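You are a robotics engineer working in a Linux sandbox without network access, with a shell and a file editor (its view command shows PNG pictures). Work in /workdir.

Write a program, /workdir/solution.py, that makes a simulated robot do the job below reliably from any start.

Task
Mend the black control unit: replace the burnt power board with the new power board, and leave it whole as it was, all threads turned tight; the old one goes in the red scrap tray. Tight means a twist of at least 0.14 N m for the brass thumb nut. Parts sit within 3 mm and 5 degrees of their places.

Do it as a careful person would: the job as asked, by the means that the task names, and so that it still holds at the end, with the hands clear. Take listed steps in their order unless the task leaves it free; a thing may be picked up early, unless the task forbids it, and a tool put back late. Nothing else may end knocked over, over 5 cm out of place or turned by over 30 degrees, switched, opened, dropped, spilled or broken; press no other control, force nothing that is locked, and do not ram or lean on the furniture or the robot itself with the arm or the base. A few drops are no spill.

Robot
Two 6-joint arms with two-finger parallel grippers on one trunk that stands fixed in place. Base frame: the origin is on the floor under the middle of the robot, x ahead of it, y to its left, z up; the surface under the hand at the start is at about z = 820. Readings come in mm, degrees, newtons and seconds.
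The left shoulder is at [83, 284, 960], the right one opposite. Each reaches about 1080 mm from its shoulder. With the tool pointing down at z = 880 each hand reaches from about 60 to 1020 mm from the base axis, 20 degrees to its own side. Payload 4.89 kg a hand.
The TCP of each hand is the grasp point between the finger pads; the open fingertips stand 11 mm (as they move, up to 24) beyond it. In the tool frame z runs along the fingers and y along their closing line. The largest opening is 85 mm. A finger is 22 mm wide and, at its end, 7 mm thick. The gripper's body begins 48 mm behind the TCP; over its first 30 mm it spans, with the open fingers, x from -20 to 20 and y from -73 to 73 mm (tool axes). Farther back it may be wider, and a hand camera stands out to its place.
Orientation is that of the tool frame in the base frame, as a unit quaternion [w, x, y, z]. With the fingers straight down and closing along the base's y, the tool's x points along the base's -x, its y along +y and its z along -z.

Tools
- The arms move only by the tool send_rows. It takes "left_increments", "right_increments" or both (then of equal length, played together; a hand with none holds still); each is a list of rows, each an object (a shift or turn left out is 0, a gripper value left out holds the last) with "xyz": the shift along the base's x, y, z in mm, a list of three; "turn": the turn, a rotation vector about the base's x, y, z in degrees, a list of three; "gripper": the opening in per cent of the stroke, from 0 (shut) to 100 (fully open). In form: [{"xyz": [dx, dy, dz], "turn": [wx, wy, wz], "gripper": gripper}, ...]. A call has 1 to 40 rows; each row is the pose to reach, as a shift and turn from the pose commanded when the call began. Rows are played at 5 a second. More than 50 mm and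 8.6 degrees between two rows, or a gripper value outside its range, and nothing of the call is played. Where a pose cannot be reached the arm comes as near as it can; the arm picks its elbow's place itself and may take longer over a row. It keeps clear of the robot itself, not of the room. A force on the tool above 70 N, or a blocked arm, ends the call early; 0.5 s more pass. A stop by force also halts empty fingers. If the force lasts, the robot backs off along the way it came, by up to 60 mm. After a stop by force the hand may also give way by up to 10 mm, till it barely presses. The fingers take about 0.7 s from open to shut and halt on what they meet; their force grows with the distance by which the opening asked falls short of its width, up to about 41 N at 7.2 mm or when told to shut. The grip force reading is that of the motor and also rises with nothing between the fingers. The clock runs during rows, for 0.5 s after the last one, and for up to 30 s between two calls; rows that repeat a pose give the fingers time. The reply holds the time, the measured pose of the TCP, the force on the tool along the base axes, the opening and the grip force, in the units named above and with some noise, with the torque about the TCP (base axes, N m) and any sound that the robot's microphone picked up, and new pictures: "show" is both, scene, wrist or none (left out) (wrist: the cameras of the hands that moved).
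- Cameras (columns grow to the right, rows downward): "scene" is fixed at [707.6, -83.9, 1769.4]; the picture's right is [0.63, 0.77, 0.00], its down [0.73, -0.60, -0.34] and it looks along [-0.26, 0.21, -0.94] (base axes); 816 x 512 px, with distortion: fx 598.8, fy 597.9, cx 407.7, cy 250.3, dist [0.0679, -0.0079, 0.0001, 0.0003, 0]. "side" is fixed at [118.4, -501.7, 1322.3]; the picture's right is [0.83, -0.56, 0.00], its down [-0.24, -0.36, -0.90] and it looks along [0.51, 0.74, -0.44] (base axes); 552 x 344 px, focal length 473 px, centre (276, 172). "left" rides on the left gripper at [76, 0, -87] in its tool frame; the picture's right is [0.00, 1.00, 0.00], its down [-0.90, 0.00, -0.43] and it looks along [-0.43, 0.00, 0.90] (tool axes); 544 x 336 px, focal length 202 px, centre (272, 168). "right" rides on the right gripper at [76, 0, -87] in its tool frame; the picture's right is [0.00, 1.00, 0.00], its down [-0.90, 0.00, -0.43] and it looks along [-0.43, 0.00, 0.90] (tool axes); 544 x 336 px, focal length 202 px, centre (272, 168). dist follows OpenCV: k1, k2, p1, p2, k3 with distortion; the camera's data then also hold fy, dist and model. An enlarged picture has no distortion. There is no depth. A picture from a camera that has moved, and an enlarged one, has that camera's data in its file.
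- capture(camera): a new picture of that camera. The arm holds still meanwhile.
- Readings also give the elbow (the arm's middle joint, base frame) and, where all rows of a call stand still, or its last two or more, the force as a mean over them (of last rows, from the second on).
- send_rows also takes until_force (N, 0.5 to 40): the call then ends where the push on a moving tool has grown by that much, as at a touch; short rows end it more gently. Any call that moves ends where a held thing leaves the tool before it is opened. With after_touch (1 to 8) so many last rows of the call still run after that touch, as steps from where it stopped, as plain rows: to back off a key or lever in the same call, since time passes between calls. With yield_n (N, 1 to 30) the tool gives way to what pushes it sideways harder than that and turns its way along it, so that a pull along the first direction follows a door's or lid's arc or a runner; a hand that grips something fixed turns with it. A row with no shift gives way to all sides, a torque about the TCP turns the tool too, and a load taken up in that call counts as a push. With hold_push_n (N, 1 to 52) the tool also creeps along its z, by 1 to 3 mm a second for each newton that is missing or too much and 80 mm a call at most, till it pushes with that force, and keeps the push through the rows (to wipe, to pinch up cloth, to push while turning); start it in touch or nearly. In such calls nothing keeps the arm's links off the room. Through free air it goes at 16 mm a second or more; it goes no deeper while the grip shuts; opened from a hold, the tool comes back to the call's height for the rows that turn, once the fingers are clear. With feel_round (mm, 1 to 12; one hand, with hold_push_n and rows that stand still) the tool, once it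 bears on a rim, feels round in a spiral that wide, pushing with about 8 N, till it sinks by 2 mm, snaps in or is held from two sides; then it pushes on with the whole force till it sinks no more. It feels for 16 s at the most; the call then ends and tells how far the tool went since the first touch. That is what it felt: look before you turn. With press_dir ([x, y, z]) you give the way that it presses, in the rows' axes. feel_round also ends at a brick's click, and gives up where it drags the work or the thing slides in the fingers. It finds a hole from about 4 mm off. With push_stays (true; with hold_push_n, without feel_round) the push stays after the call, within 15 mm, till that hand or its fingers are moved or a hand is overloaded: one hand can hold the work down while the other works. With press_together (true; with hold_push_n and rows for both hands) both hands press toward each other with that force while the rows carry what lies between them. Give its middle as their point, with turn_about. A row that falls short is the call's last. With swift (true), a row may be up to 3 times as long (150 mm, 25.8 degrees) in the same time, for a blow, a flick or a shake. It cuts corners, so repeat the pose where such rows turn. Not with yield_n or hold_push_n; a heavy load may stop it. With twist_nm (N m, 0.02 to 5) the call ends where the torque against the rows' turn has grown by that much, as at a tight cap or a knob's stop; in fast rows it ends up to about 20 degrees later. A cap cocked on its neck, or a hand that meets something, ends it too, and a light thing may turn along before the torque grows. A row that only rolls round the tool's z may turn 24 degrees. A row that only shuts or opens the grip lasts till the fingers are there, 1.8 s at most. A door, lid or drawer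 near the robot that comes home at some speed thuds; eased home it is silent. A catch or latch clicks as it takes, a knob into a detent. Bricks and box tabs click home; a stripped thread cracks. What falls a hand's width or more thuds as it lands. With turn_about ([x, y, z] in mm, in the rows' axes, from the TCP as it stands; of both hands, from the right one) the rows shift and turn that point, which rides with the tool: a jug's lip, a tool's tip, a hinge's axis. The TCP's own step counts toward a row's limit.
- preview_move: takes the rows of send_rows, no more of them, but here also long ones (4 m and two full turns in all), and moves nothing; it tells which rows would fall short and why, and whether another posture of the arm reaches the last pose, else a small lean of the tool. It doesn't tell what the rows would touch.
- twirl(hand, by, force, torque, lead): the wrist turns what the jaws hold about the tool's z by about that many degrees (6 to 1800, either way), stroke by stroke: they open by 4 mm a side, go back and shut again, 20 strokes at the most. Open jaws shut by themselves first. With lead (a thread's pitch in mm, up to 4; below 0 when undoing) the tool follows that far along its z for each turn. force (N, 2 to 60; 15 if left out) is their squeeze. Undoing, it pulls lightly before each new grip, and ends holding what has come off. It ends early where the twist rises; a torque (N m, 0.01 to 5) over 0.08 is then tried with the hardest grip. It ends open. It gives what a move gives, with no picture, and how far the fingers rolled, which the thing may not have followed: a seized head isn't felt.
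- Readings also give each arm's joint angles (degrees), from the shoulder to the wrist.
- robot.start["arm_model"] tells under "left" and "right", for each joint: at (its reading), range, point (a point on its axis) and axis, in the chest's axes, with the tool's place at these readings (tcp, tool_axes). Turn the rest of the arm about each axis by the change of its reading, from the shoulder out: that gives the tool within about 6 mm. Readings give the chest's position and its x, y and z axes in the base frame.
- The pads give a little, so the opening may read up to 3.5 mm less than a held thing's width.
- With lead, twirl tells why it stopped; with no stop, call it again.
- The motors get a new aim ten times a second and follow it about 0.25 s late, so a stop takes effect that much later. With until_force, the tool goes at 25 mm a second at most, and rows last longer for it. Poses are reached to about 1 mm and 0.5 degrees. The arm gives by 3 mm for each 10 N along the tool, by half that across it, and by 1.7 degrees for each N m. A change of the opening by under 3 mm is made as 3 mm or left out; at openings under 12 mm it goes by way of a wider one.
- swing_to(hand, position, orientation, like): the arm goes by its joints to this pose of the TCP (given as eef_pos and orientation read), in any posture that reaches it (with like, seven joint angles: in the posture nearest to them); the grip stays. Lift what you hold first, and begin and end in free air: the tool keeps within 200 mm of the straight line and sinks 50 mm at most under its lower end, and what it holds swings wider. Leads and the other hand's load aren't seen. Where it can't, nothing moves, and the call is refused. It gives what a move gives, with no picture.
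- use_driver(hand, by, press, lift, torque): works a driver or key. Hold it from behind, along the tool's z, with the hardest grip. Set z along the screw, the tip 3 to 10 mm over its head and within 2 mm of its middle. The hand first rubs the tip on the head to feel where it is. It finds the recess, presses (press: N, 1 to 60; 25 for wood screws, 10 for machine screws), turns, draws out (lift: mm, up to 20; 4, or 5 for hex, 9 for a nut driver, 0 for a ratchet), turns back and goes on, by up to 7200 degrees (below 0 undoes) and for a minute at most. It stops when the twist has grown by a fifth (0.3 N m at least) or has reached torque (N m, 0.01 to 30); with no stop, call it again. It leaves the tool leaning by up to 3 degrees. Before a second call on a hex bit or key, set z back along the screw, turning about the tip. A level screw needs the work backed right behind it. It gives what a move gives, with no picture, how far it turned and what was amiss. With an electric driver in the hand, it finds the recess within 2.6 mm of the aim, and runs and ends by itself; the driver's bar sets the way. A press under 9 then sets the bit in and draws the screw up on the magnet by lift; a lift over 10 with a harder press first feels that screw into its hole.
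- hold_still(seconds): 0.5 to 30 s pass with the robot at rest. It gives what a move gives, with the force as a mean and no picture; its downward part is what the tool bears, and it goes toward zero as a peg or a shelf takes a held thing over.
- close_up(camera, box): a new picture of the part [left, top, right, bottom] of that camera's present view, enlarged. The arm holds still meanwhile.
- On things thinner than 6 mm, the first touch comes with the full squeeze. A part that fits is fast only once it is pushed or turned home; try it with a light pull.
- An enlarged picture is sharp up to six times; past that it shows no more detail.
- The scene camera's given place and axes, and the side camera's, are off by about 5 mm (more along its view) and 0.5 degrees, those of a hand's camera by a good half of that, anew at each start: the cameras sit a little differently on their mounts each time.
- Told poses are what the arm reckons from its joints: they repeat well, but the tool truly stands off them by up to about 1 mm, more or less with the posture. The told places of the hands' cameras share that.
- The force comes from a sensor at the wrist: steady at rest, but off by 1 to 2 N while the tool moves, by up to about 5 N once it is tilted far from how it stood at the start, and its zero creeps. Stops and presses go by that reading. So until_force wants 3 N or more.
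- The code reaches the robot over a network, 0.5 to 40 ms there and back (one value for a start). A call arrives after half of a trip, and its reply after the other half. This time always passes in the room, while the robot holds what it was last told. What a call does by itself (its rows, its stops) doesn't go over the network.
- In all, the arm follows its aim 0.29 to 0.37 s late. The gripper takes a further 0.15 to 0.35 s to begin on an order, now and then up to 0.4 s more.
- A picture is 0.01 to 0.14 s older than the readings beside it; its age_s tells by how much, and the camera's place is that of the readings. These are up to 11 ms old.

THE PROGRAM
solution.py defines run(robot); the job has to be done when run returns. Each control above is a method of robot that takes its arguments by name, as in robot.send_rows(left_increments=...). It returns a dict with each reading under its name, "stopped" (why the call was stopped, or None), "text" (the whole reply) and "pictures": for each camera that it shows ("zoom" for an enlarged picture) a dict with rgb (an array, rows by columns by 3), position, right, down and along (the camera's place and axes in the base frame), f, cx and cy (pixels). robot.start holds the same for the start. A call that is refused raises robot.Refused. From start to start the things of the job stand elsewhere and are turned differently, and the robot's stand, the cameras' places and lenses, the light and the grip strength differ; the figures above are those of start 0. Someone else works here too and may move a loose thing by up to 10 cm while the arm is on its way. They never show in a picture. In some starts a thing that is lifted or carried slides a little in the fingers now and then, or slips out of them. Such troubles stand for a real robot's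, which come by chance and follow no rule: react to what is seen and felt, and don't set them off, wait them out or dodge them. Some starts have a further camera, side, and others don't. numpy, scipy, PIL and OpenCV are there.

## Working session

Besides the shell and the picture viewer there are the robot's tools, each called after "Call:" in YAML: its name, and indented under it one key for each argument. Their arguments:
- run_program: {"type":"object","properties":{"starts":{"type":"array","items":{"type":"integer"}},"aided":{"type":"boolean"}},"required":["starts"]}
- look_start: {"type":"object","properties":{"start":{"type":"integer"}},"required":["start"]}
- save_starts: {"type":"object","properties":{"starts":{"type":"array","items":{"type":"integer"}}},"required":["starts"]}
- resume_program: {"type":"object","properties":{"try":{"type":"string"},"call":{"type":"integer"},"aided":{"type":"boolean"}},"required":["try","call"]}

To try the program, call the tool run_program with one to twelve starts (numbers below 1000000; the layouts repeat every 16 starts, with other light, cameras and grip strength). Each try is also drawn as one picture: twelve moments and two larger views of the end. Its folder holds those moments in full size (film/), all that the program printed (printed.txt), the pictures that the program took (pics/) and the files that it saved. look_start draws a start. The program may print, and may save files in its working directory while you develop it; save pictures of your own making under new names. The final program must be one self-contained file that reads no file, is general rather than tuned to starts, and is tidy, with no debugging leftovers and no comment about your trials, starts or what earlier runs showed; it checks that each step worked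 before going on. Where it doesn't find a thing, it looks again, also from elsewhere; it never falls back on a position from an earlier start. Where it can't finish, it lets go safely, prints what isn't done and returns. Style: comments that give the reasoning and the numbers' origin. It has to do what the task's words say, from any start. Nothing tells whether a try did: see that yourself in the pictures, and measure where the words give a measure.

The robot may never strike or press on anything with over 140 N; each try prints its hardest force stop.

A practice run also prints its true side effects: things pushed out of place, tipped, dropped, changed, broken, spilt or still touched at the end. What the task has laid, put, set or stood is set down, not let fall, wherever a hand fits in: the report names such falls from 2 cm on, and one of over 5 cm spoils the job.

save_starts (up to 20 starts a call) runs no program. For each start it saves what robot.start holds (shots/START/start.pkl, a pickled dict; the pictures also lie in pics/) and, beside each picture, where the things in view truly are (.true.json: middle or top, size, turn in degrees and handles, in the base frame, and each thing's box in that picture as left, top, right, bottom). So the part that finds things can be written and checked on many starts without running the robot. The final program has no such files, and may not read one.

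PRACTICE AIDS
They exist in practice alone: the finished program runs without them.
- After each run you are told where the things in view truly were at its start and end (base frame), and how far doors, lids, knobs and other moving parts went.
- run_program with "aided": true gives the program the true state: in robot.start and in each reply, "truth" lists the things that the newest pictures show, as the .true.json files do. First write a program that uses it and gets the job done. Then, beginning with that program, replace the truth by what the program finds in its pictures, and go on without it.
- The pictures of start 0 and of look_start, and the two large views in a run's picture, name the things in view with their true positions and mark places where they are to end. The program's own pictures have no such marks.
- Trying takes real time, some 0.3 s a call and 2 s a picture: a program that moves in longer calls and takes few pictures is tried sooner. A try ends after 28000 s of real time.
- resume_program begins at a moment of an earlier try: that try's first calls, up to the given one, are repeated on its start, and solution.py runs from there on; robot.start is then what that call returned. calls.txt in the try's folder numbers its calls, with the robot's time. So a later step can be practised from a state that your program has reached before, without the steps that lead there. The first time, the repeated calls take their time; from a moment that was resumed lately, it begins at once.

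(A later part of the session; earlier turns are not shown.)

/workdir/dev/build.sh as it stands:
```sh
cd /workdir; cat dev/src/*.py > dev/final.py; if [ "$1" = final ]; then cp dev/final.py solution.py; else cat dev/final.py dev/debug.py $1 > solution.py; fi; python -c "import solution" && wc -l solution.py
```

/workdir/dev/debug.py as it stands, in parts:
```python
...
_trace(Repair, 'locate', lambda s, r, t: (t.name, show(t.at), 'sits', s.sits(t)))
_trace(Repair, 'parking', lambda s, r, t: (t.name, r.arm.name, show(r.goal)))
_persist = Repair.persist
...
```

```bash
cd /workdir/dev/src; cat 70_repair.py
```

```text
# ----------------------------------------------------------------------------
# The repair. Each step starts from what it finds, so that it can be tried again.
# ----------------------------------------------------------------------------

PITCH = 1.0             # of the studs' thread
TURNS = 6.1             # from the thread's start to the lid
TIGHT = 0.14            # N m, as the task says


class Repair(Holding):

    def __init__(self, robot):
        super().__init__(robot)
        self.origin = None      # where the unit stood, if it had to be brought nearer

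    def find_case(self):
        """Look at the case from straight above, with the hand in line with it."""
        def vantage():
            hand = self.hand
            options = [self.case.at @ flat(0, 0, TRANSIT, end) @ DOWN for end in (0, 180)]
            options = [T for T in options if hand.reaches(T)]
            if not options:
                return self.overlook(self.case)
            return hand, min(options, key=lambda T: abs(hand.split(T)[5] - hand.split(hand.aim)[5]))

        self.case.shape = UNIT if self.lid.mounted else CASE
        self.find(self.case, vantage)

    def keep_berths(self, drawing_arm):
        """Keep a place free for each part, the hardest to serve first; tells whether all got one.

        The two power boards, if they have to change grips on their way, share one place.
        """
        for thing in self.things:
            thing.berth = None
        for thing, goals, exact in ((self.new, self.seats(self.new), True),
                                    (self.burnt, self.tray_places(), False)):
            if not self.plan(thing, thing.at, goals, exact):
                self.burnt.berth = self.parking(thing, goals, exact).goal
        for thing in (self.logic, self.lid, *self.nuts):
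            arms = [self.hand, drawing_arm] if thing is self.logic else [self.hand]
            thing.berth = next(self.spots(thing, arms), [None])[0]
            if thing.berth is None:
                return False
        return True

    def workable(self, T):
        """Whether the job can be done, with 6 mm of reach to spare, on a unit that stands at T."""
        standing, farther = self.case.at, pose((6, 0, 0)) @ T
        self.note(self.case, T)
        try:
            drawing = self.rim_hold(farther)
            return (drawing and all(self.lid_hold(farther, seat) for seat in NUT_SEATS)
                    and self.keep_berths(drawing[0]))
        except Setback:
            return False
        finally:
            self.note(self.case, standing)

    def bring_near(self):
        """If the two arms cannot work on the unit where it stands, carry it to where they can."""
        case = self.case

        def planner():
            for thing in self.things:
                thing.berth = None
            distance = np.maximum(*(norm(self.grid - arm.base, axis=-1) for arm in self.arms.values()))
            for goals in itertools.islice(self.spots(case, [self.hand], cost=3 * distance), 15):
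                for goal in sorted(goals, key=lambda goal: apart(goal, case.at)[1])[:8]:
                    plan = self.plan(case, case.at, [goal])
                    if plan and self.workable(goal):
                        return plan
            raise Setback('there is no place where both hands can work on the unit')

        self.find_case()
        if not self.workable(case.at):
            if self.origin is None:
                self.origin = case.at
            self.set_down(self.fetch(case, planner))
            self.chart()

    def put_back(self):
        if self.origin is not None:
            self.set_down(self.take(self.case, [self.origin], False))

    def rolls(self, point, start, end, rise=0.0):
        """Steps that roll the upright hand about a point, from one turn of the wrist to another."""
        shares = np.linspace(0, 1, int(np.ceil(abs(end - start) / 23.8)) + 1)[1:]      # 24 degrees a row
        return [(self.hand.upright(point + UP * rise * s, start + (end - start) * s), None) for s in shares]

    def regrip(self, point, start, end, opening):
        """Steps that let go of a nut, turn the wrist back and take it again."""
        here = self.hand.upright(point, start)
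        return [(here, None), (here, NUT.grip_width + 6), *self.rolls(point, start, end),
                (self.hand.upright(point, end), opening)]

    @contextmanager
    def at_nut(self, nut):
        """Have the hand over a nut and the unit held down; gives the ends of the wrist's stroke."""
        self.find_case()
        found = self.lid_hold(self.case.at, nut.seat)
        if not found:
            raise Setback('no second hand can reach the lid to hold it down')
        low, high, hold = found
        hand, before = self.hand, self.case.at
        waiting = hover(hand.upright(nut.at[:3, 3], (low + high) / 2))
        self.travel(hand, waiting, 28)
        with self.holding(hold):
            # Pressing may have shifted it a little; the two hands now hide much of it.
            if not self.confirm(hand.name, self.case, sure=0.25) or max(apart(before, self.case.at)) > 4:
                raise Setback('the unit has moved')
            try:
                yield low, high
            finally:
                self.let_go(hand)
                hand.move(waiting)

    def unscrew(self, nut):
        """Turn a nut off its stud and lift it away."""
        hand = self.hand
        with self.at_nut(nut) as (low, high):
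            unloaded = hand.read('force')[2]
            travel = (high - low) / 360 * PITCH
            point = apply(nut.at, (0, 0, NUT.grip_z))
            self.straddle(hand, nut, hand.upright(point, low))
            hand.set_fingers(0)
            for stroke in range(int(2 * TURNS * PITCH / travel)):
                # An opening of 16 mm squeezes with about 25 N.
                steps = self.regrip(point, high, low, 16) if stroke else []
                steps += self.rolls(point, low, high, travel)
                point = point + UP * travel
                # A nut that is still on the thread holds against 2 mm of lift with about 4 N.
                hand.play(steps + [(hand.upright(point + 2 * UP, high), None)] * 3)
                if hand.read('force')[2] > unloaded - 1.6:
                    break
            else:
                raise Setback(f'the {nut.name} does not come off')
            nut.mounted = False
            # It has risen by the thread's length, the 2 mm of lift and a part of a stroke.
            self.clasp(hand, nut, lifted(nut.at, TURNS * PITCH + 2.2))
            self.lift()

    def unplug(self, logic):
        """Draw the logic board out; it is a push fit, which holds more than the case weighs."""
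        self.find_case()
        found = self.rim_hold(self.case.at)
        if not found:
            raise Setback('no second hand can reach the case to hold it down')
        arm, grip, hold = found
        self.travel(arm, logic.at @ grip)
        self.grasp(arm, logic, grip)
        with self.holding(hold):
            # It lets go at about 6 N; 25 N would mean that something is caught.
            rows = [(lifted(arm.aim, height), None) for height in (1, 2, 3, 4, 5, 6, 6, 6)]
            if 'force' in (arm.play(rows, until_force=25)['stopped'] or ''):
                raise Setback('the logic board does not come out')
            logic.mounted = False
        self.lift()

    def pick_off(self, lid):
        self.find_case()
        self.fetch(lid, lambda: self.parking(lid))

    def remove(self, thing, draw):
        """Take a part off the unit and leave it on the table."""
        if thing.mounted:
            draw(thing)
            self.park()

    def tray_places(self):
        """Either way along the tray, a board fits in it within 18 degrees."""
        return [self.tray.at @ flat(0, 0, TRAY_FLOOR, end + yaw) for end in (0, 180) for yaw in (0, -18, 18)]

    def scrap(self):
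        burnt, tray = self.burnt, self.tray
        if burnt.mounted:
            self.find_case()
        self.find(tray)
        self.set_down(self.take(burnt, self.tray_places(), False))
        self.find(tray)
        T = inv(tray.at) @ burnt.at
        if np.any(abs(T[:2, 3]) > np.subtract(TRAY.half, POWER.half[1])) or tilt_of(T) > 6:
            raise Setback('the burnt power board is not in the tray')

    def insert(self, thing, tips, rest):
        """Bring a part down over studs or pins with their tips at that height, to rest mm over its seat."""
        hand = self.hand
        self.find_case()
        goal = self.take(thing, self.seats(thing), True)
        entry = tips - thing.seat[2, 3]
        for _ in range(2):
            self.carry(goal)
            height = self.lower(goal, entry)
            if rest + 2.5 < height < entry + 3:     # it stands on the tips: feel for the holes
                hand.play([(hand.aim, None)] * 5, hold_push_n=8, feel_round=4)
                self.check_hold()
                height = self.height_over(goal)
            if abs(height - rest) < 2.5:
                thing.mounted, thing.at = True, goal
                return
        raise Setback(f'the {thing.name} does not go down into its place')

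    def leave_seated(self, thing, rest=0.0):
        """Let go of a part in its seat and see that it lies there."""
        self.release(lifted(self.case.at @ thing.seat, rest))
        self.travel(self.hand, self.hand.aim, OPEN)
        if not (self.confirm(self.hand.name, thing) and self.sits(thing)):
            self.stray = thing
            raise Setback(f'the {thing.name} does not lie in its place')

    def fit_loose(self, thing, tips, rest=0.0):
        """Fit a part that simply rests in its place."""
        if not thing.mounted:
            self.insert(thing, tips, rest)
            self.leave_seated(thing, rest)

    def fit_logic(self):
        """The logic board rests 1 mm high until about 15 N snap it into its plug."""
        hand, logic = self.hand, self.logic
        if logic.mounted:
            self.find_case()
            grip = self.plan(logic, logic.at, [logic.at], True).grip
            self.travel(hand, logic.at @ grip)
            self.grasp(hand, logic, grip)
        else:
            self.insert(logic, STUD_TIP, 1)
        snapped, zero = False, hand.read('force')[2]
        while not snapped and hand.read('force')[2] < zero + 28 and self.height_over(logic.at) > -4:
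            snapped = 'snap' in hand.play([(lifted(hand.aim, -depth), None) for depth in (1, 2, 2)])['text']
        pressed = hand.read('force')[2] > zero + 25
        hand.move(hand.tool)
        self.leave_seated(logic)
        if not (snapped or pressed):
            raise Setback('the logic board does not snap in')

    def tighten(self, point, start):
        """Turn a nut on with the hardest grip, 2 degrees at a time; returns the greatest twist.

        It goes from snug to tight within 4 degrees. Half as much again as the task asks
        covers the sensor's noise and the thread's friction.
        """
        hand, twist = self.hand, 0.0
        zero = hand.read('moment')[2]
        hand.set_fingers(0)
        for turn in np.arange(start - 2, start - 61, -2):
            hand.play([(hand.upright(point, turn), None)] * 2)
            twist = max(twist, hand.read('moment')[2] - zero)
            if twist > 1.5 * TIGHT:
                break
        return twist, turn

    def fit_nut(self, nut):
        hand = self.hand
        self.fit_loose(nut, STUD_TIP, NUT_REST)
        with self.at_nut(nut) as (low, high):
            travel = (high - low) / 360 * PITCH
            point = apply(nut.at, (0, 0, NUT.grip_z + 1))
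            self.straddle(hand, nut, hand.upright(point, high))
            turn = high
            for turns in (TURNS + 0.3, 1, 1, 2):
                for _ in range(int(np.ceil(turns * PITCH / travel))):
                    # 1.5 mm of push start the thread; so light a grip slips once the nut is snug.
                    pushed = point - 1.5 * UP
                    hand.play(self.regrip(point, turn, high, 17) + [(hand.upright(pushed, high), None)]
                              + self.rolls(pushed, high, low, -travel))
                    turn = low
                hand.play(self.regrip(point, turn, high, None) + [(hand.upright(point, high), None)])
                twist, turn = self.tighten(point, high)
                if hand.read('gripper_width') < 14:
                    self.stray = nut
                    raise Setback(f'the {nut.name} has come off its stud')
                if twist > 1.35 * TIGHT:
                    return
            raise Setback(f'the {nut.name} does not come tight')

    def steps(self):
        """What has to be done, in its order: words, method and arguments."""
        return [
            ('find the things', self.survey),
            ('bring the unit within reach', self.bring_near),
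            ('calibrate the camera', self.calibrate),
            *((f'take off the {nut.name}', self.remove, nut, self.unscrew) for nut in self.nuts),
            ('take off the lid', self.remove, self.lid, self.pick_off),
            ('take out the logic board', self.remove, self.logic, self.unplug),
            ('lay the burnt power board in the scrap tray', self.scrap),
            ('fit the new power board', self.fit_loose, self.new, PIN_TIP),
            ('plug in the logic board', self.fit_logic),
            ('put on the lid', self.fit_loose, self.lid, STUD_TIP),
            *((f'screw the {nut.name} tight', self.fit_nut, nut) for nut in self.nuts),
            ('put the unit back', self.put_back),
        ]

    def withdraw(self):
        """Set down what is still held, wherever it first touches, and take both hands away."""
        self.let_go(*self.arms.values())
        if self.load:
            with suppress(Setback):
                self.park()
        if self.load:
            arm = self.load.arm
            arm.feel(lifted(arm.aim, -self.height_over(flat(0, 0, TABLE - 5))), 10)
            self.release(arm.tool @ inv(self.load.grip))
        for arm in self.arms.values():
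            self.rest(arm)


def run(robot):
    repair = Repair(robot)
    steps = repair.steps()
    try:
        while steps:
            repair.persist(*steps[0][1:])
            del steps[0]
    except (Setback, robot.Refused) as reason:
        print(f'Stopped: {reason}. Not done:', '; '.join(step[0] for step in steps))
    try:
        repair.withdraw()
    except (Setback, robot.Refused) as reason:
        print(f'The hands could not be taken away: {reason}.')
```

```bash
cd /workdir; sed -i "s/_trace(Repair, 'parking', lambda s, r, t: /_trace(Repair, 'parking', lambda s, r, t, *a: /" dev/debug.py; sh dev/build.sh; ls runs | tail -5; cat runs/020_start16/printed.txt; grep -E "STEP|SETBACK|lower|tighten|slide|locate" runs/020_start16/log.txt | cut -c1-170
```

```text
1618 solution.py
019_start42
019_start43
019_start46
020_start16
020_start60
STEP 0 survey
STEP 31 bring_near
STEP 33 calibrate
STEP 47 remove first thumb nut
      slide first thumb nut set_down.carry.g 0.15 [-0.19 -0.08  0.3 ] [0.4  0.79 0.  ]
 77 t140.4 r g.lower.move n2 [558.7  26.8 931.5   0.1  -0.3   0.3] e [-0.4 -0.3 -0.5] 0.15 F [ 0.   0.9 -0.2] Mz 0.0 w 20.0  
 78 t144.2 r g.lower.feel n16 [559.2  27.1 863.1   0.1  -0.3   0.3] e [ 0.1  0.  -0.4] 0.15 F [-0.5  0.2 -0.2] Mz 0.02 w 20.0  
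 79 t145.3 r lower.settle.move n2 [559.   27.1 859.4   0.1  -0.3   0.3] e [-0.1  0.  -0.1] 0.15 F [-0.2  0.6 -0.1] Mz 0.01 w 20.0  
 80 t147.2 r g.lower.feel n9 [559.2  27.1 853.    0.1  -0.4   0.3] e [0.1 0.  7.5] 0.2 F [-0.8  1.1  0.3] Mz 0.02 w 20.0 stopped in row 7 (right hand): the force on the t
      lower first thumb nut 1.5
STEP 84 remove second thumb nut
      slide second thumb nut set_down.carry.g 0.24 [-0.89 -0.04  1.09] [0.91 0.27 0.04]
120 t263.5 r g.lower.move n2 [ 585.3  -45.4  931.7   -0.3   -0.1 -127.1] e [-0.7 -0.6 -0.3] 0.21 F [-0.6  0.6 -0.6] Mz 0.01 w 20.0  
121 t267.4 r g.lower.feel n16 [ 585.5  -45.4  862.2   -0.3   -0.1 -127.1] e [-0.5 -0.6 -0.4] 0.21 F [-0.4  0.5 -0.1] Mz 0.02 w 20.0  
122 t268.4 r lower.settle.move n2 [ 585.4  -45.3  858.2   -0.3   -0.1 -127.2] e [-0.6 -0.5 -0.4] 0.21 F [-0.6  0.  -0.2] Mz 0.01 w 20.0  
123 t269.5 r lower.settle.move n2 [ 586.   -45.3  858.9   -0.3   -0.1 -127.3] e [ 0.  -0.5  0.3] 0.24 F [-1.1  0.2 -1. ] Mz 0.01 w 20.0  
124 t270.6 r lower.settle.move n2 [ 586.4  -44.2  858.9    0.2   -0.  -127.2] e [0.4 0.6 0.3] 0.31 F [-0.6  0.3 -0.7] Mz 0.0 w 20.0  
125 t272.4 r g.lower.feel n9 [ 586.3  -44.2  852.1    0.1   -0.2 -127.2] e [0.3 0.6 7.5] 0.3 F [-0.6  0.2  0.8] Mz 0.01 w 20.0 stopped in row 7 (right hand): the force on
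      lower second thumb nut 1.5
STEP 129 remove lid
      slide lid fetch.grasp.g 0.54 [ 0.4  -0.35  0.12] [ 0.28 -0.39 -0.  ]
      slide lid set_down.carry.g 1.72 [-1.38 -0.16  5.33] [-0.27  0.67  0.24]
142 t293.6 r g.lower.move n2 [ 880.1 -142.4  931.6   -1.     0.6 -100. ] e [-0.3 -0.1 -0.4] 0.51 F [-0.1  0.8 -1.2] Mz 0.01 w 20.4  
143 t297.3 r g.lower.feel n15 [ 880.7 -142.6  871.1   -1.     0.6  -99.9] e [ 0.3 -0.3  0.4] 0.51 F [ 0.2  0.7 -1.3] Mz 0.02 w 20.4  
144 t298.3 r lower.settle.move n2 [ 880.7 -142.8  866.7   -1.     0.6  -99.9] e [ 0.3 -0.5 -0. ] 0.51 F [-0.7  0.1 -1.5] Mz 0.01 w 20.4  
145 t299.4 r lower.settle.move n2 [ 879.8 -141.7  866.8   -1.1    0.1  -99.5] e [-0.6  0.6  0.1] 0.38 F [-0.1  0.5 -1.4] Mz 0.01 w 20.4  
146 t300.4 r lower.settle.move n2 [ 880.7 -142.7  866.4   -0.5    0.2  -99.4] e [ 0.3 -0.4 -0.3] 0.39 F [-0.2  0.1 -1.8] Mz 0.02 w 20.4  
147 t302.4 r g.lower.feel n9 [ 881.1 -142.6  859.3   -0.2    0.1  -99.4] e [ 0.7 -0.3  6.6] 0.64 F [0.  0.1 0.4] Mz 0.0 w 20.4 stopped in row 7 (right hand): the force on
      lower lid 0.6
STEP 151 remove logic board
      slide logic board unplug.grasp.g 1.06 [-1.31 -0.3   0.14] [0.67 0.29 0.05]
      slide logic board set_down.carry.g 0.22 [-0.03 -0.03  0.41] [-0.27 -0.6   0.16]
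174 t348.9 r g.lower.move n2 [ 743.9 -110.7  931.6    0.4   -0.    90.7] e [-1.   0.1 -0.4] 0.29 F [-1.1  0.2 -0.9] Mz 0.0 w 18.0  
175 t353.0 r g.lower.feel n17 [ 744.3 -110.6  860.8    0.4   -0.    90.7] e [-0.6  0.2  0.1] 0.29 F [-0.6  0.9 -0.7] Mz 0.01 w 18.0  
176 t354.0 r lower.settle.move n2 [ 744.  -110.9  856.9    0.4   -0.    90.8] e [-0.9 -0.1  0.2] 0.29 F [-0.6  0.6 -0.3] Mz 0.01 w 18.0  
177 t355.1 r lower.settle.move n2 [ 745.3 -110.6  856.5   -0.2   -0.    90.8] e [ 0.4  0.2 -0.2] 0.34 F [-1.5  0.6 -0.6] Mz 0.01 w 18.0  
178 t356.2 r lower.settle.move n2 [ 744.1 -110.7  856.4    0.5   -0.5   90.7] e [-0.8  0.1 -0.3] 0.54 F [-0.4  1.1 -0.6] Mz 0.0 w 18.0  
179 t358.0 r g.lower.feel n9 [ 744.2 -110.8  850.4    0.3   -0.5   90.8] e [-0.7  0.   7.7] 0.48 F [0.  0.5 0.9] Mz 0.03 w 18.0 stopped in row 7 (right hand): the force o
      lower logic board 1.7
STEP 183 scrap
      slide burnt power board fetch.grasp.g 1.37 [-1.39 -0.53 -0.21] [ 0.33 -0.15 -0.03]
      slide burnt power board set_down.carry.g 0.17 [ 0.5   0.05 -0.44] [ 0.    0.19 -0.08]
199 t385.0 r g.lower.move n2 [470.1 193.3 931.8  -0.1   0.4  87.6] e [ 0.5 -0.3 -0.2] 0.27 F [ 0.4  0.  -1.2] Mz 0.01 w 18.8  
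200 t388.7 r g.lower.feel n15 [470.2 193.5 867.5  -0.1   0.4  87.6] e [ 0.6 -0.1 -0.2] 0.27 F [-0.6  0.3 -0.3] Mz 0.01 w 18.8  
201 t389.8 r lower.settle.move n2 [470.  193.5 863.4  -0.1   0.4  87.6] e [ 0.4 -0.1 -0.3] 0.27 F [-0.3  0.4 -0.8] Mz 0.02 w 18.8  
202 t390.8 r lower.settle.move n2 [470.2 193.4 863.9  -0.1   0.4  88.2] e [ 0.6 -0.2  0.2] 0.54 F [-0.1  0.9 -1.4] Mz 0.02 w 18.8  
203 t391.9 r lower.settle.move n2 [469.3 193.5 863.9  -0.2  -0.1  87.5] e [-0.3 -0.1  0.2] 0.3 F [ 0.3  0.5 -1.2] Mz 0.01 w 18.8  
204 t393.9 r g.lower.feel n9 [469.2 193.6 856.1  -0.   -0.1  87.5] e [-0.4 -0.   6.4] 0.31 F [-0.3  0.9  0.1] Mz 0.01 w 18.8 stopped in row 7 (right hand): the force on t
      lower burnt power board 0.4
STEP 210 fit_loose new power board
      slide new power board fetch.grasp.g 1.68 [-1.47 -0.34 -0.73] [-0.22  0.12 -0.02]
      slide new power board insert.carry.g 0.08 [ 0.36 -0.08 -0.62] [0.36 0.31 0.18]
228 t422.3 r g.lower.move n2 [668.   41.5 931.6   0.2  -0.1  86.7] e [-0.4 -0.1 -0.4] 0.16 F [-0.6  0.4 -0.7] Mz 0.01 w 18.8  
229 t425.8 r g.lower.feel n14 [668.3  41.7 874.4   0.2  -0.1  86.7] e [-0.1  0.1 -0.1] 0.16 F [-0.4  0.8 -0.3] Mz 0.02 w 18.8  
230 t426.8 r lower.settle.move n2 [668.4  41.7 870.    0.2  -0.1  86.7] e [-0.   0.1 -0.5] 0.16 F [-0.1  0.4 -1. ] Mz 0.01 w 18.8  
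231 t427.9 r lower.settle.move n2 [668.3  41.9 871.    0.2  -0.1  86.7] e [-0.1  0.3  0.5] 0.16 F [-0.5  0.9 -1.5] Mz 0.01 w 18.8  
232 t429.0 r lower.settle.move n2 [668.2  41.9 870.5   0.1   0.4  87.1] e [-0.2  0.3 -0. ] 0.49 F [-0.1  1.  -0.8] Mz 0.02 w 18.8  
233 t431.6 r g.lower.feel n12 [668.5  41.6 855.6   0.1   0.2  87.2] e [0.1 0.  5.1] 0.38 F [-0.2  0.2  0.8] Mz 0.03 w 18.8 stopped in row 11 (right hand): the force on th
      lower new power board -0.9
STEP 237 fit_logic
      slide logic board fetch.grasp.g 1.26 [-1.18 -0.59 -0.25] [ 0.15 -0.13  0.12]
      slide logic board insert.carry.g 0.12 [ 0.38  0.12 -0.59] [-0.22  0.36  0.02]
251 t455.4 r g.lower.move n2 [668.3  40.8 931.9  -0.4  -0.   86.8] e [-0.4 -0.4 -0.1] 0.21 F [-0.1  1.  -1. ] Mz 0.01 w 18.0  
252 t457.1 r g.lower.feel n5 [668.3  40.6 918.8  -0.4  -0.   86.8] e [-0.4 -0.6  0.2] 0.21 F [ 0.   0.9 -0.6] Mz 0.01 w 18.0  
253 t458.2 r lower.settle.move n2 [668.3  40.9 914.6  -0.4  -0.   86.8] e [-0.4 -0.3 -0. ] 0.21 F [-0.8 -0.1 -0.4] Mz 0.02 w 18.0  
254 t459.2 r lower.settle.move n2 [668.4  40.9 914.7  -0.4  -0.   86.8] e [-0.3 -0.3  0.1] 0.21 F [-0.5 -0.1 -0.2] Mz 0.01 w 18.0  
255 t460.3 r lower.settle.move n2 [669.3  41.8 914.4   0.1   0.6  86.8] e [ 0.6  0.6 -0.2] 0.64 F [-1.   0.3 -0.4] Mz 0.0 w 18.0  
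256 t462.2 r g.lower.feel n24 [669.3  42.1 907.7   0.1   0.6  86.7] e [ 0.6  0.9 36.5] 0.64 F [-0.7  0.5 -1.1] Mz -0.01 w 18.0 stopped in row 7 (right hand): the force on
      lower logic board 30.5
STEP 266 fit_loose lid
      slide lid fetch.grasp.g 1.09 [-1.19 -0.42 -0.01] [ 0.01  0.14 -0.13]
      slide lid insert.carry.g 1.54 [-0.16 -0.01  2.96] [ 0.05 -0.    0.13]
280 t512.4 r g.lower.move n2 [669.7  40.1 931.7  -0.1  -0.1  87.1] e [-0.  -0.6 -0.3] 0.26 F [-0.9  0.4 -1.5] Mz 0.01 w 20.4  
281 t513.4 r lower.settle.move n2 [669.6  40.3 921.6  -0.1  -0.1  87.1] e [-0.1 -0.4 -0.6] 0.26 F [ 0.1  0.7 -1.2] Mz 0.0 w 20.4  
282 t514.5 r lower.settle.move n2 [669.5  41.1 922.    0.4   0.3  87. ] e [-0.2  0.4 -0.2] 0.39 F [-0.8  0.  -1.7] Mz 0.01 w 20.4  
283 t515.5 r lower.settle.move n2 [669.8  40.2 922.8  -0.1   0.3  87.1] e [ 0.1 -0.5  0.6] 0.26 F [-0.3  0.5 -1.4] Mz 0.0 w 20.4  
284 t519.4 r g.lower.feel n17 [670.1  40.3 897.8   0.1   0.2  87.1] e [ 0.4 -0.4  5.6] 0.11 F [-1.   1.4  1.1] Mz 0.01 w 20.4 stopped in row 16 (right hand): the force on
      lower lid -0.4
STEP 288 fit_nut first thumb nut
      slide first thumb nut fetch.grasp.g 1.65 [-2.6  -0.66  0.95] [0.67 0.26 0.  ]
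      slide first thumb nut insert.carry.g 0.08 [-0.97  0.13  0.67] [-0.47 -2.13 -0.02]
302 t542.0 r g.lower.move n2 [691.3  -6.1 932.   -2.5  -1.   76.3] e [0.3 0.1 0. ] 0.44 F [-0.4  0.7 -0.9] Mz 0.02 w 20.8  
303 t543.7 r g.lower.feel n5 [691.2  -6.3 921.2  -2.5  -1.   76.3] e [ 0.2 -0.1  0.4] 0.44 F [-0.1 -0.2 -0.3] Mz 0.02 w 20.8  
304 t544.7 r lower.settle.move n2 [691.3  -6.2 917.3  -2.5  -1.   76.3] e [0.3 0.  0.5] 0.44 F [-0.3  0.1 -0.6] Mz 0.01 w 20.8  
305 t545.8 r lower.settle.move n2 [690.3  -6.  916.1  -2.4  -0.5  75.9] e [-0.7  0.2 -0.7] 0.32 F [-0.2  0.5 -0.9] Mz 0.01 w 20.8  
306 t546.9 r lower.settle.move n2 [691.1  -6.  916.7  -2.   -0.8  76.1] e [ 0.1  0.2 -0.1] 0.26 F [ 0.   0.3 -1. ] Mz 0.01 w 20.8  
307 t548.9 r g.lower.feel n14 [690.3  -5.8 909.9  -2.   -0.8  76.1] e [-0.7  0.4 17.1] 0.26 F [-0.8  0.6 -0.4] Mz 0.03 w 20.8 stopped in row 8 (right hand): the force on 
      lower first thumb nut 11.1
333 t639.3 r g.tighten.set_fingers n2 [692.1  -6.  900.   -0.   -0.  166.1] e [-0.6  0.3  0.6] 0.1 F [ 0.   2.2 -0.7] Mz -0.01 w 20.4  
334 t640.4 r fit_nut.g.tighten n2 [691.9  -6.  900.    0.   -0.1 164.1] e [-0.8  0.3  0.6] 0.19 F [-0.6  0.5  1.7] Mz 0.01 w 20.4  
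335 t641.4 r fit_nut.g.tighten n2 [692.2  -6.  900.   -0.   -0.  162.2] e [-0.5  0.3  0.6] 0.2 F [-2.5 -0.5  1.8] Mz 0.08 w 20.0  
336 t642.5 r fit_nut.g.tighten n2 [692.1  -6.  899.9  -0.   -0.  160.4] e [-0.6  0.3  0.5] 0.48 F [-0.1 -0.3  2.1] Mz 0.15 w 20.0  
337 t643.6 r fit_nut.g.tighten n2 [691.8  -6.2 899.9   0.1  -0.1 158.7] e [-0.9  0.1  0.5] 0.77 F [-0.9  0.5  1.4] Mz 0.24 w 20.0  
      tighten 0.23 after 8
STEP 343 fit_nut second thumb nut
      slide second thumb nut fetch.grasp.g 1.37 [-2.58 -0.54 -0.02] [ 0.06 -3.84 -0.02]
      slide second thumb nut insert.carry.g 0.10 [-1.67 -0.02  1.65] [-0.31 -1.43 -0.03]
357 t673.2 r g.lower.move n2 [648.8  89.2 931.6  -0.1   0.6  84.4] e [-0.8  0.3 -0.4] 0.42 F [-0.5 -0.9 -0.7] Mz 0.01 w 20.0  
358 t674.9 r g.lower.feel n5 [649.3  89.1 919.6  -0.1   0.6  84.4] e [-0.3  0.2 -0.4] 0.42 F [-0.6 -0.1  0.1] Mz 0.01 w 20.0  
359 t676.0 r lower.settle.move n2 [649.4  89.2 915.7  -0.1   0.6  84.4] e [-0.2  0.3 -0.3] 0.42 F [-0.1  0.2 -0.4] Mz 0.0 w 20.0  
360 t677.0 r lower.settle.move n2 [649.4  88.6 916.2  -0.1   0.2  84. ] e [-0.2 -0.3  0.2] 0.19 F [-0.5 -0.4 -1.2] Mz 0.01 w 20.0  
361 t678.1 r lower.settle.move n2 [649.4  88.7 916.1  -0.1   0.2  84. ] e [-0.2 -0.2  0.1] 0.19 F [-0.4 -0.3 -1.1] Mz 0.01 w 20.0  
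362 t679.9 r g.lower.feel n14 [649.4  88.9 910.1  -0.1   0.2  84. ] e [-0.2 -0.  18.1] 0.19 F [-0.7 -0.5 -0.4] Mz 0.01 w 20.0 stopped in row 6 (right hand): the force on 
      lower second thumb nut 12.1
394 t788.5 r g.tighten.set_fingers n2 [650.1  88.5 899.9  -0.1  -0.1  54.1] e [-0.5  0.   0.8] 0.14 F [-1.7  0.7  1.9] Mz 0.0 w 20.8  
395 t789.5 r fit_nut.g.tighten n2 [650.2  88.6 899.8  -0.1  -0.2  52.5] e [-0.4  0.1  0.7] 0.59 F [-3.2 -0.2  2.1] Mz 0.17 w 20.8  
396 t790.6 r fit_nut.g.tighten n2 [650.2  88.5 899.8  -0.1  -0.1  50.7] e [-0.4  0.   0.7] 0.75 F [-2.7 -0.3  1.4] Mz 0.18 w 20.8  
397 t791.7 r fit_nut.g.tighten n2 [650.2  88.5 899.7  -0.2  -0.3  48.4] e [-0.4  0.   0.6] 0.59 F [-3.1  0.6  2.2] Mz 0.16 w 20.8  
398 t792.7 r fit_nut.g.tighten n2 [650.2  88.5 899.7  -0.2  -0.1  46.6] e [-0.4  0.   0.6] 0.63 F [-3.4 -0.3  1.9] Mz 0.11 w 20.8  
399 t793.8 r fit_nut.g.tighten n2 [650.2  88.5 899.6  -0.3  -0.   44.5] e [-0.4  0.   0.5] 0.54 F [-3.6  0.1  2.3] Mz 0.1 w 20.8  
400 t794.8 r fit_nut.g.tighten n2 [650.1  88.4 899.6  -0.3  -0.2  42.3] e [-0.5 -0.1  0.5] 0.49 F [-3.2  0.2 -0.5] Mz 0.04 w 20.4  
401 t795.9 r fit_nut.g.tighten n2 [650.2  88.6 899.6  -0.2  -0.1  40.2] e [-0.4  0.1  0.5] 0.31 F [-3.1  0.9 -0.6] Mz 0.02 w 20.4  
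402 t797.0 r fit_nut.g.tighten n2 [650.1  88.5 899.6  -0.3  -0.2  38.4] e [-0.5  0.   0.5] 0.53 F [ 0.7  0.  -0.7] Mz 0.1 w 20.0  
403 t798.0 r fit_nut.g.tighten n2 [650.3  88.7 899.6  -0.3  -0.   36.7] e [-0.3  0.2  0.5] 0.79 F [-3.2  1.  -0.9] Mz 0.18 w 20.0  
404 t799.1 r fit_nut.g.tighten n2 [650.3  88.8 899.7  -0.1  -0.2  34.7] e [-0.3  0.3  0.6] 0.73 F [-2.3  1.1 -0.5] Mz 0.28 w 20.0  
      tighten 0.29 after 20
STEP 411 put_back
```

```bash
cd /workdir; python dev/lg.py 020_start16 255 266 | cut -c1-230; python dev/lg.py 020_start16 306 313 | cut -c1-230;  python dev/lg.py 020_start16 361 366 | cut -c1-230; cat dev/lg.py
```

```text
255 r settle.move n2 669.3 41.8 914.4 t 86.8 e 0.6 0.6 -0.2 F -1. 0.3 -0.4 Mz 0.0 w 18.0 
256 r lower.feel n24 669.3 42.1 907.7 t 86.7 e 0.6 0.9 36.5 F -0.7 0.5 -1.1 Mz -0.01 w 18.0 STOP 7 d
lower logic board 30.5
257 r fit_logic.insert n5 668.6 41.6 877.3 t 85.9 e -0.7 -0.5 -30.4 F 0.4 -0.4 7.9 Mz 0.04 w 18.0 the right tool went since the first touch: [-0.3, 0.0, 0.0]
258 r persist.fit_logic n3 668.5 41.7 877.3 t 86.8 e -0.1 0.1 2. F 0.4 -0.7 11.2 Mz -0.03 w 18.0 
259 r persist.fit_logic n3 668.7 41.8 877.2 t 86.9 e 0.1 0.2 3.9 F -0.7 -0.9 15.5 Mz 0.01 w 18.0 
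260 r persist.fit_logic n3 669. 41.5 876.5 t 86.9 e 0.4 -0.1 5.2 F -2.1 -1.7 17.8 Mz 0.01 w 18.0 heard: snap
261 r fit_logic.move n2 668.8 41.6 876.5 t 87.3 e -0.2 0.1 0. F -0.3 0.5 7.8 Mz -0.31 w 18.0 
262 r release.set_fingers n2 668.8 41.6 876.5 t 87.3 e -0.2 0.1 0. F -0.7 0.5 -0.1 Mz 0.01 w 29.6 
263 r rise.move n4 668.1 41.5 928.6 t 87.7 e -0.9 0. -3.4 F -0.7 0.4 -1.4 Mz 0.0 w 29.6 
264 r rise.move n2 669.1 41.6 931.5 t 87.3 e 0.1 0.1 -0.5 F -0.4 0.4 -1. Mz 0.0 w 29.6 
265 r travel.move n2 669.1 41.1 931.6 t 87.4 e 0.1 -0.4 -0.4 F -0.4 0. -0.5 Mz 0.0 w 84.8 
fit 266 fit_logic.leave_seated.confirm LOGIC q 0.83 [669.29 41.42 848.27 -65.8 -0.03 -0.08] d [ 0.17 0.75 -0.05 0.23 -0. -0.01]
STEP 266 fit_loose lid
306 r settle.move n2 691.1 -6. 916.7 t 76.1 e 0.1 0.2 -0.1 F 0. 0.3 -1. Mz 0.01 w 20.8 
307 r lower.feel n14 690.3 -5.8 909.9 t 76.1 e -0.7 0.4 17.1 F -0.8 0.6 -0.4 Mz 0.03 w 20.8 STOP 8 d
lower first thumb nut 11.1
308 r fit_loose.insert n5 691.1 -6.3 902.3 t 76.1 e 0.8 -0.5 -7.6 F -0.6 0.5 -0.2 Mz 0.0 w 20.4 STOP 5 (right hand): it sank and bears again, or i the right
309 r release.set_fingers n2 691.1 -6.3 902.3 t 76.1 e 0. 0. 0. F -0.2 0.2 -0.4 Mz 0.01 w 27.6 
310 r rise.move n3 691.1 -6.2 932.2 t 76.1 e 0. 0.1 0.2 F -0.3 0.3 -1.1 Mz 0.0 w 27.6 
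311 r travel.move n2 691.1 -6.2 932.1 t 76.1 e 0. 0.1 0.1 F -0.4 0.5 -1.2 Mz 0.0 w 85.2 
fit 312 fit_loose.leave_seated.confirm NUT q 0.71 [692.05 -6.96 872.13 -66.08 -0.05 -0.07] d [ 0.95 0.63 0.03 -0. 0. 0. ]
313 r travel.move n3 670.3 41.6 932.4 t 87.2 e 0.3 0.3 0.1 F 0.1 -0.6 -0.2 Mz 0.01 w 85.2 
fit 314 find_case.find.confirm UNIT q 0.89 [671.03 40.65 820.12 -65.42 -0.08 -0.07] d [ 0.85 0.76 -0.21 0.66 -0.02 0.01]
361 r settle.move n2 649.4 88.7 916.1 t 84. e -0.2 -0.2 0.1 F -0.4 -0.3 -1.1 Mz 0.01 w 20.0 
362 r lower.feel n14 649.4 88.9 910.1 t 84. e -0.2 -0. 18.1 F -0.7 -0.5 -0.4 Mz 0.01 w 20.0 STOP 6 d
lower second thumb nut 12.1
363 r fit_loose.insert n5 648.9 89.2 902.6 t 84. e -0.5 0.3 -7.5 F -0.8 -0.1 0.5 Mz 0.0 w 20.0 STOP 5 (right hand): it sank and bears again, or i the right
364 r release.set_fingers n2 648.9 89.2 902.7 t 84. e 0. 0. 0.1 F -0.7 -0.1 -0.7 Mz 0.0 w 27.2 
365 r rise.move n3 649. 89.1 932.1 t 84. e 0.1 -0.1 0.1 F -0.2 0.2 -1.3 Mz -0.01 w 27.2 
366 r travel.move n2 649. 89.1 932. t 84. e 0.1 -0.1 0. F -0.1 0.5 -1. Mz 0.0 w 85.2 
fit 367 fit_loose.leave_seated.confirm NUT q 0.66 [650. 88.24 871.76 -65.32 -0.1 -0.05] d [ 0.07 0.28 0.07 -0. -0. 0. ]
import re,sys
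a,b=(int(sys.argv[2]),int(sys.argv[3])) if len(sys.argv)>3 else (0,1e9)
on=False
for l in open(f'/workdir/runs/{sys.argv[1]}/log.txt'):
    m=re.match(r'\s*(\d+) t(\S+) (.) (\S*) n(\d+) \[(.*?)\] e \[(.*?)\] (\S+) F \[(.*?)\] Mz (\S+) w (\S+)(.*)',l)
    if m:
        on=a<=int(m[1])<=b
        p=m[6].split(); 
        if on: print(m[1],m[3],'.'.join(m[4].split('.')[-2:]),'n'+m[5],*p[:3],'t',p[5],'e',*m[7].split(),'F',*m[9].split(),'Mz',m[10],'w',m[11],m[12].strip().replace('stopped in row','STOP').replace('(right hand): the force on the tool change','')[:60])
    elif on: print(' '.join(l.split())[:170])
```

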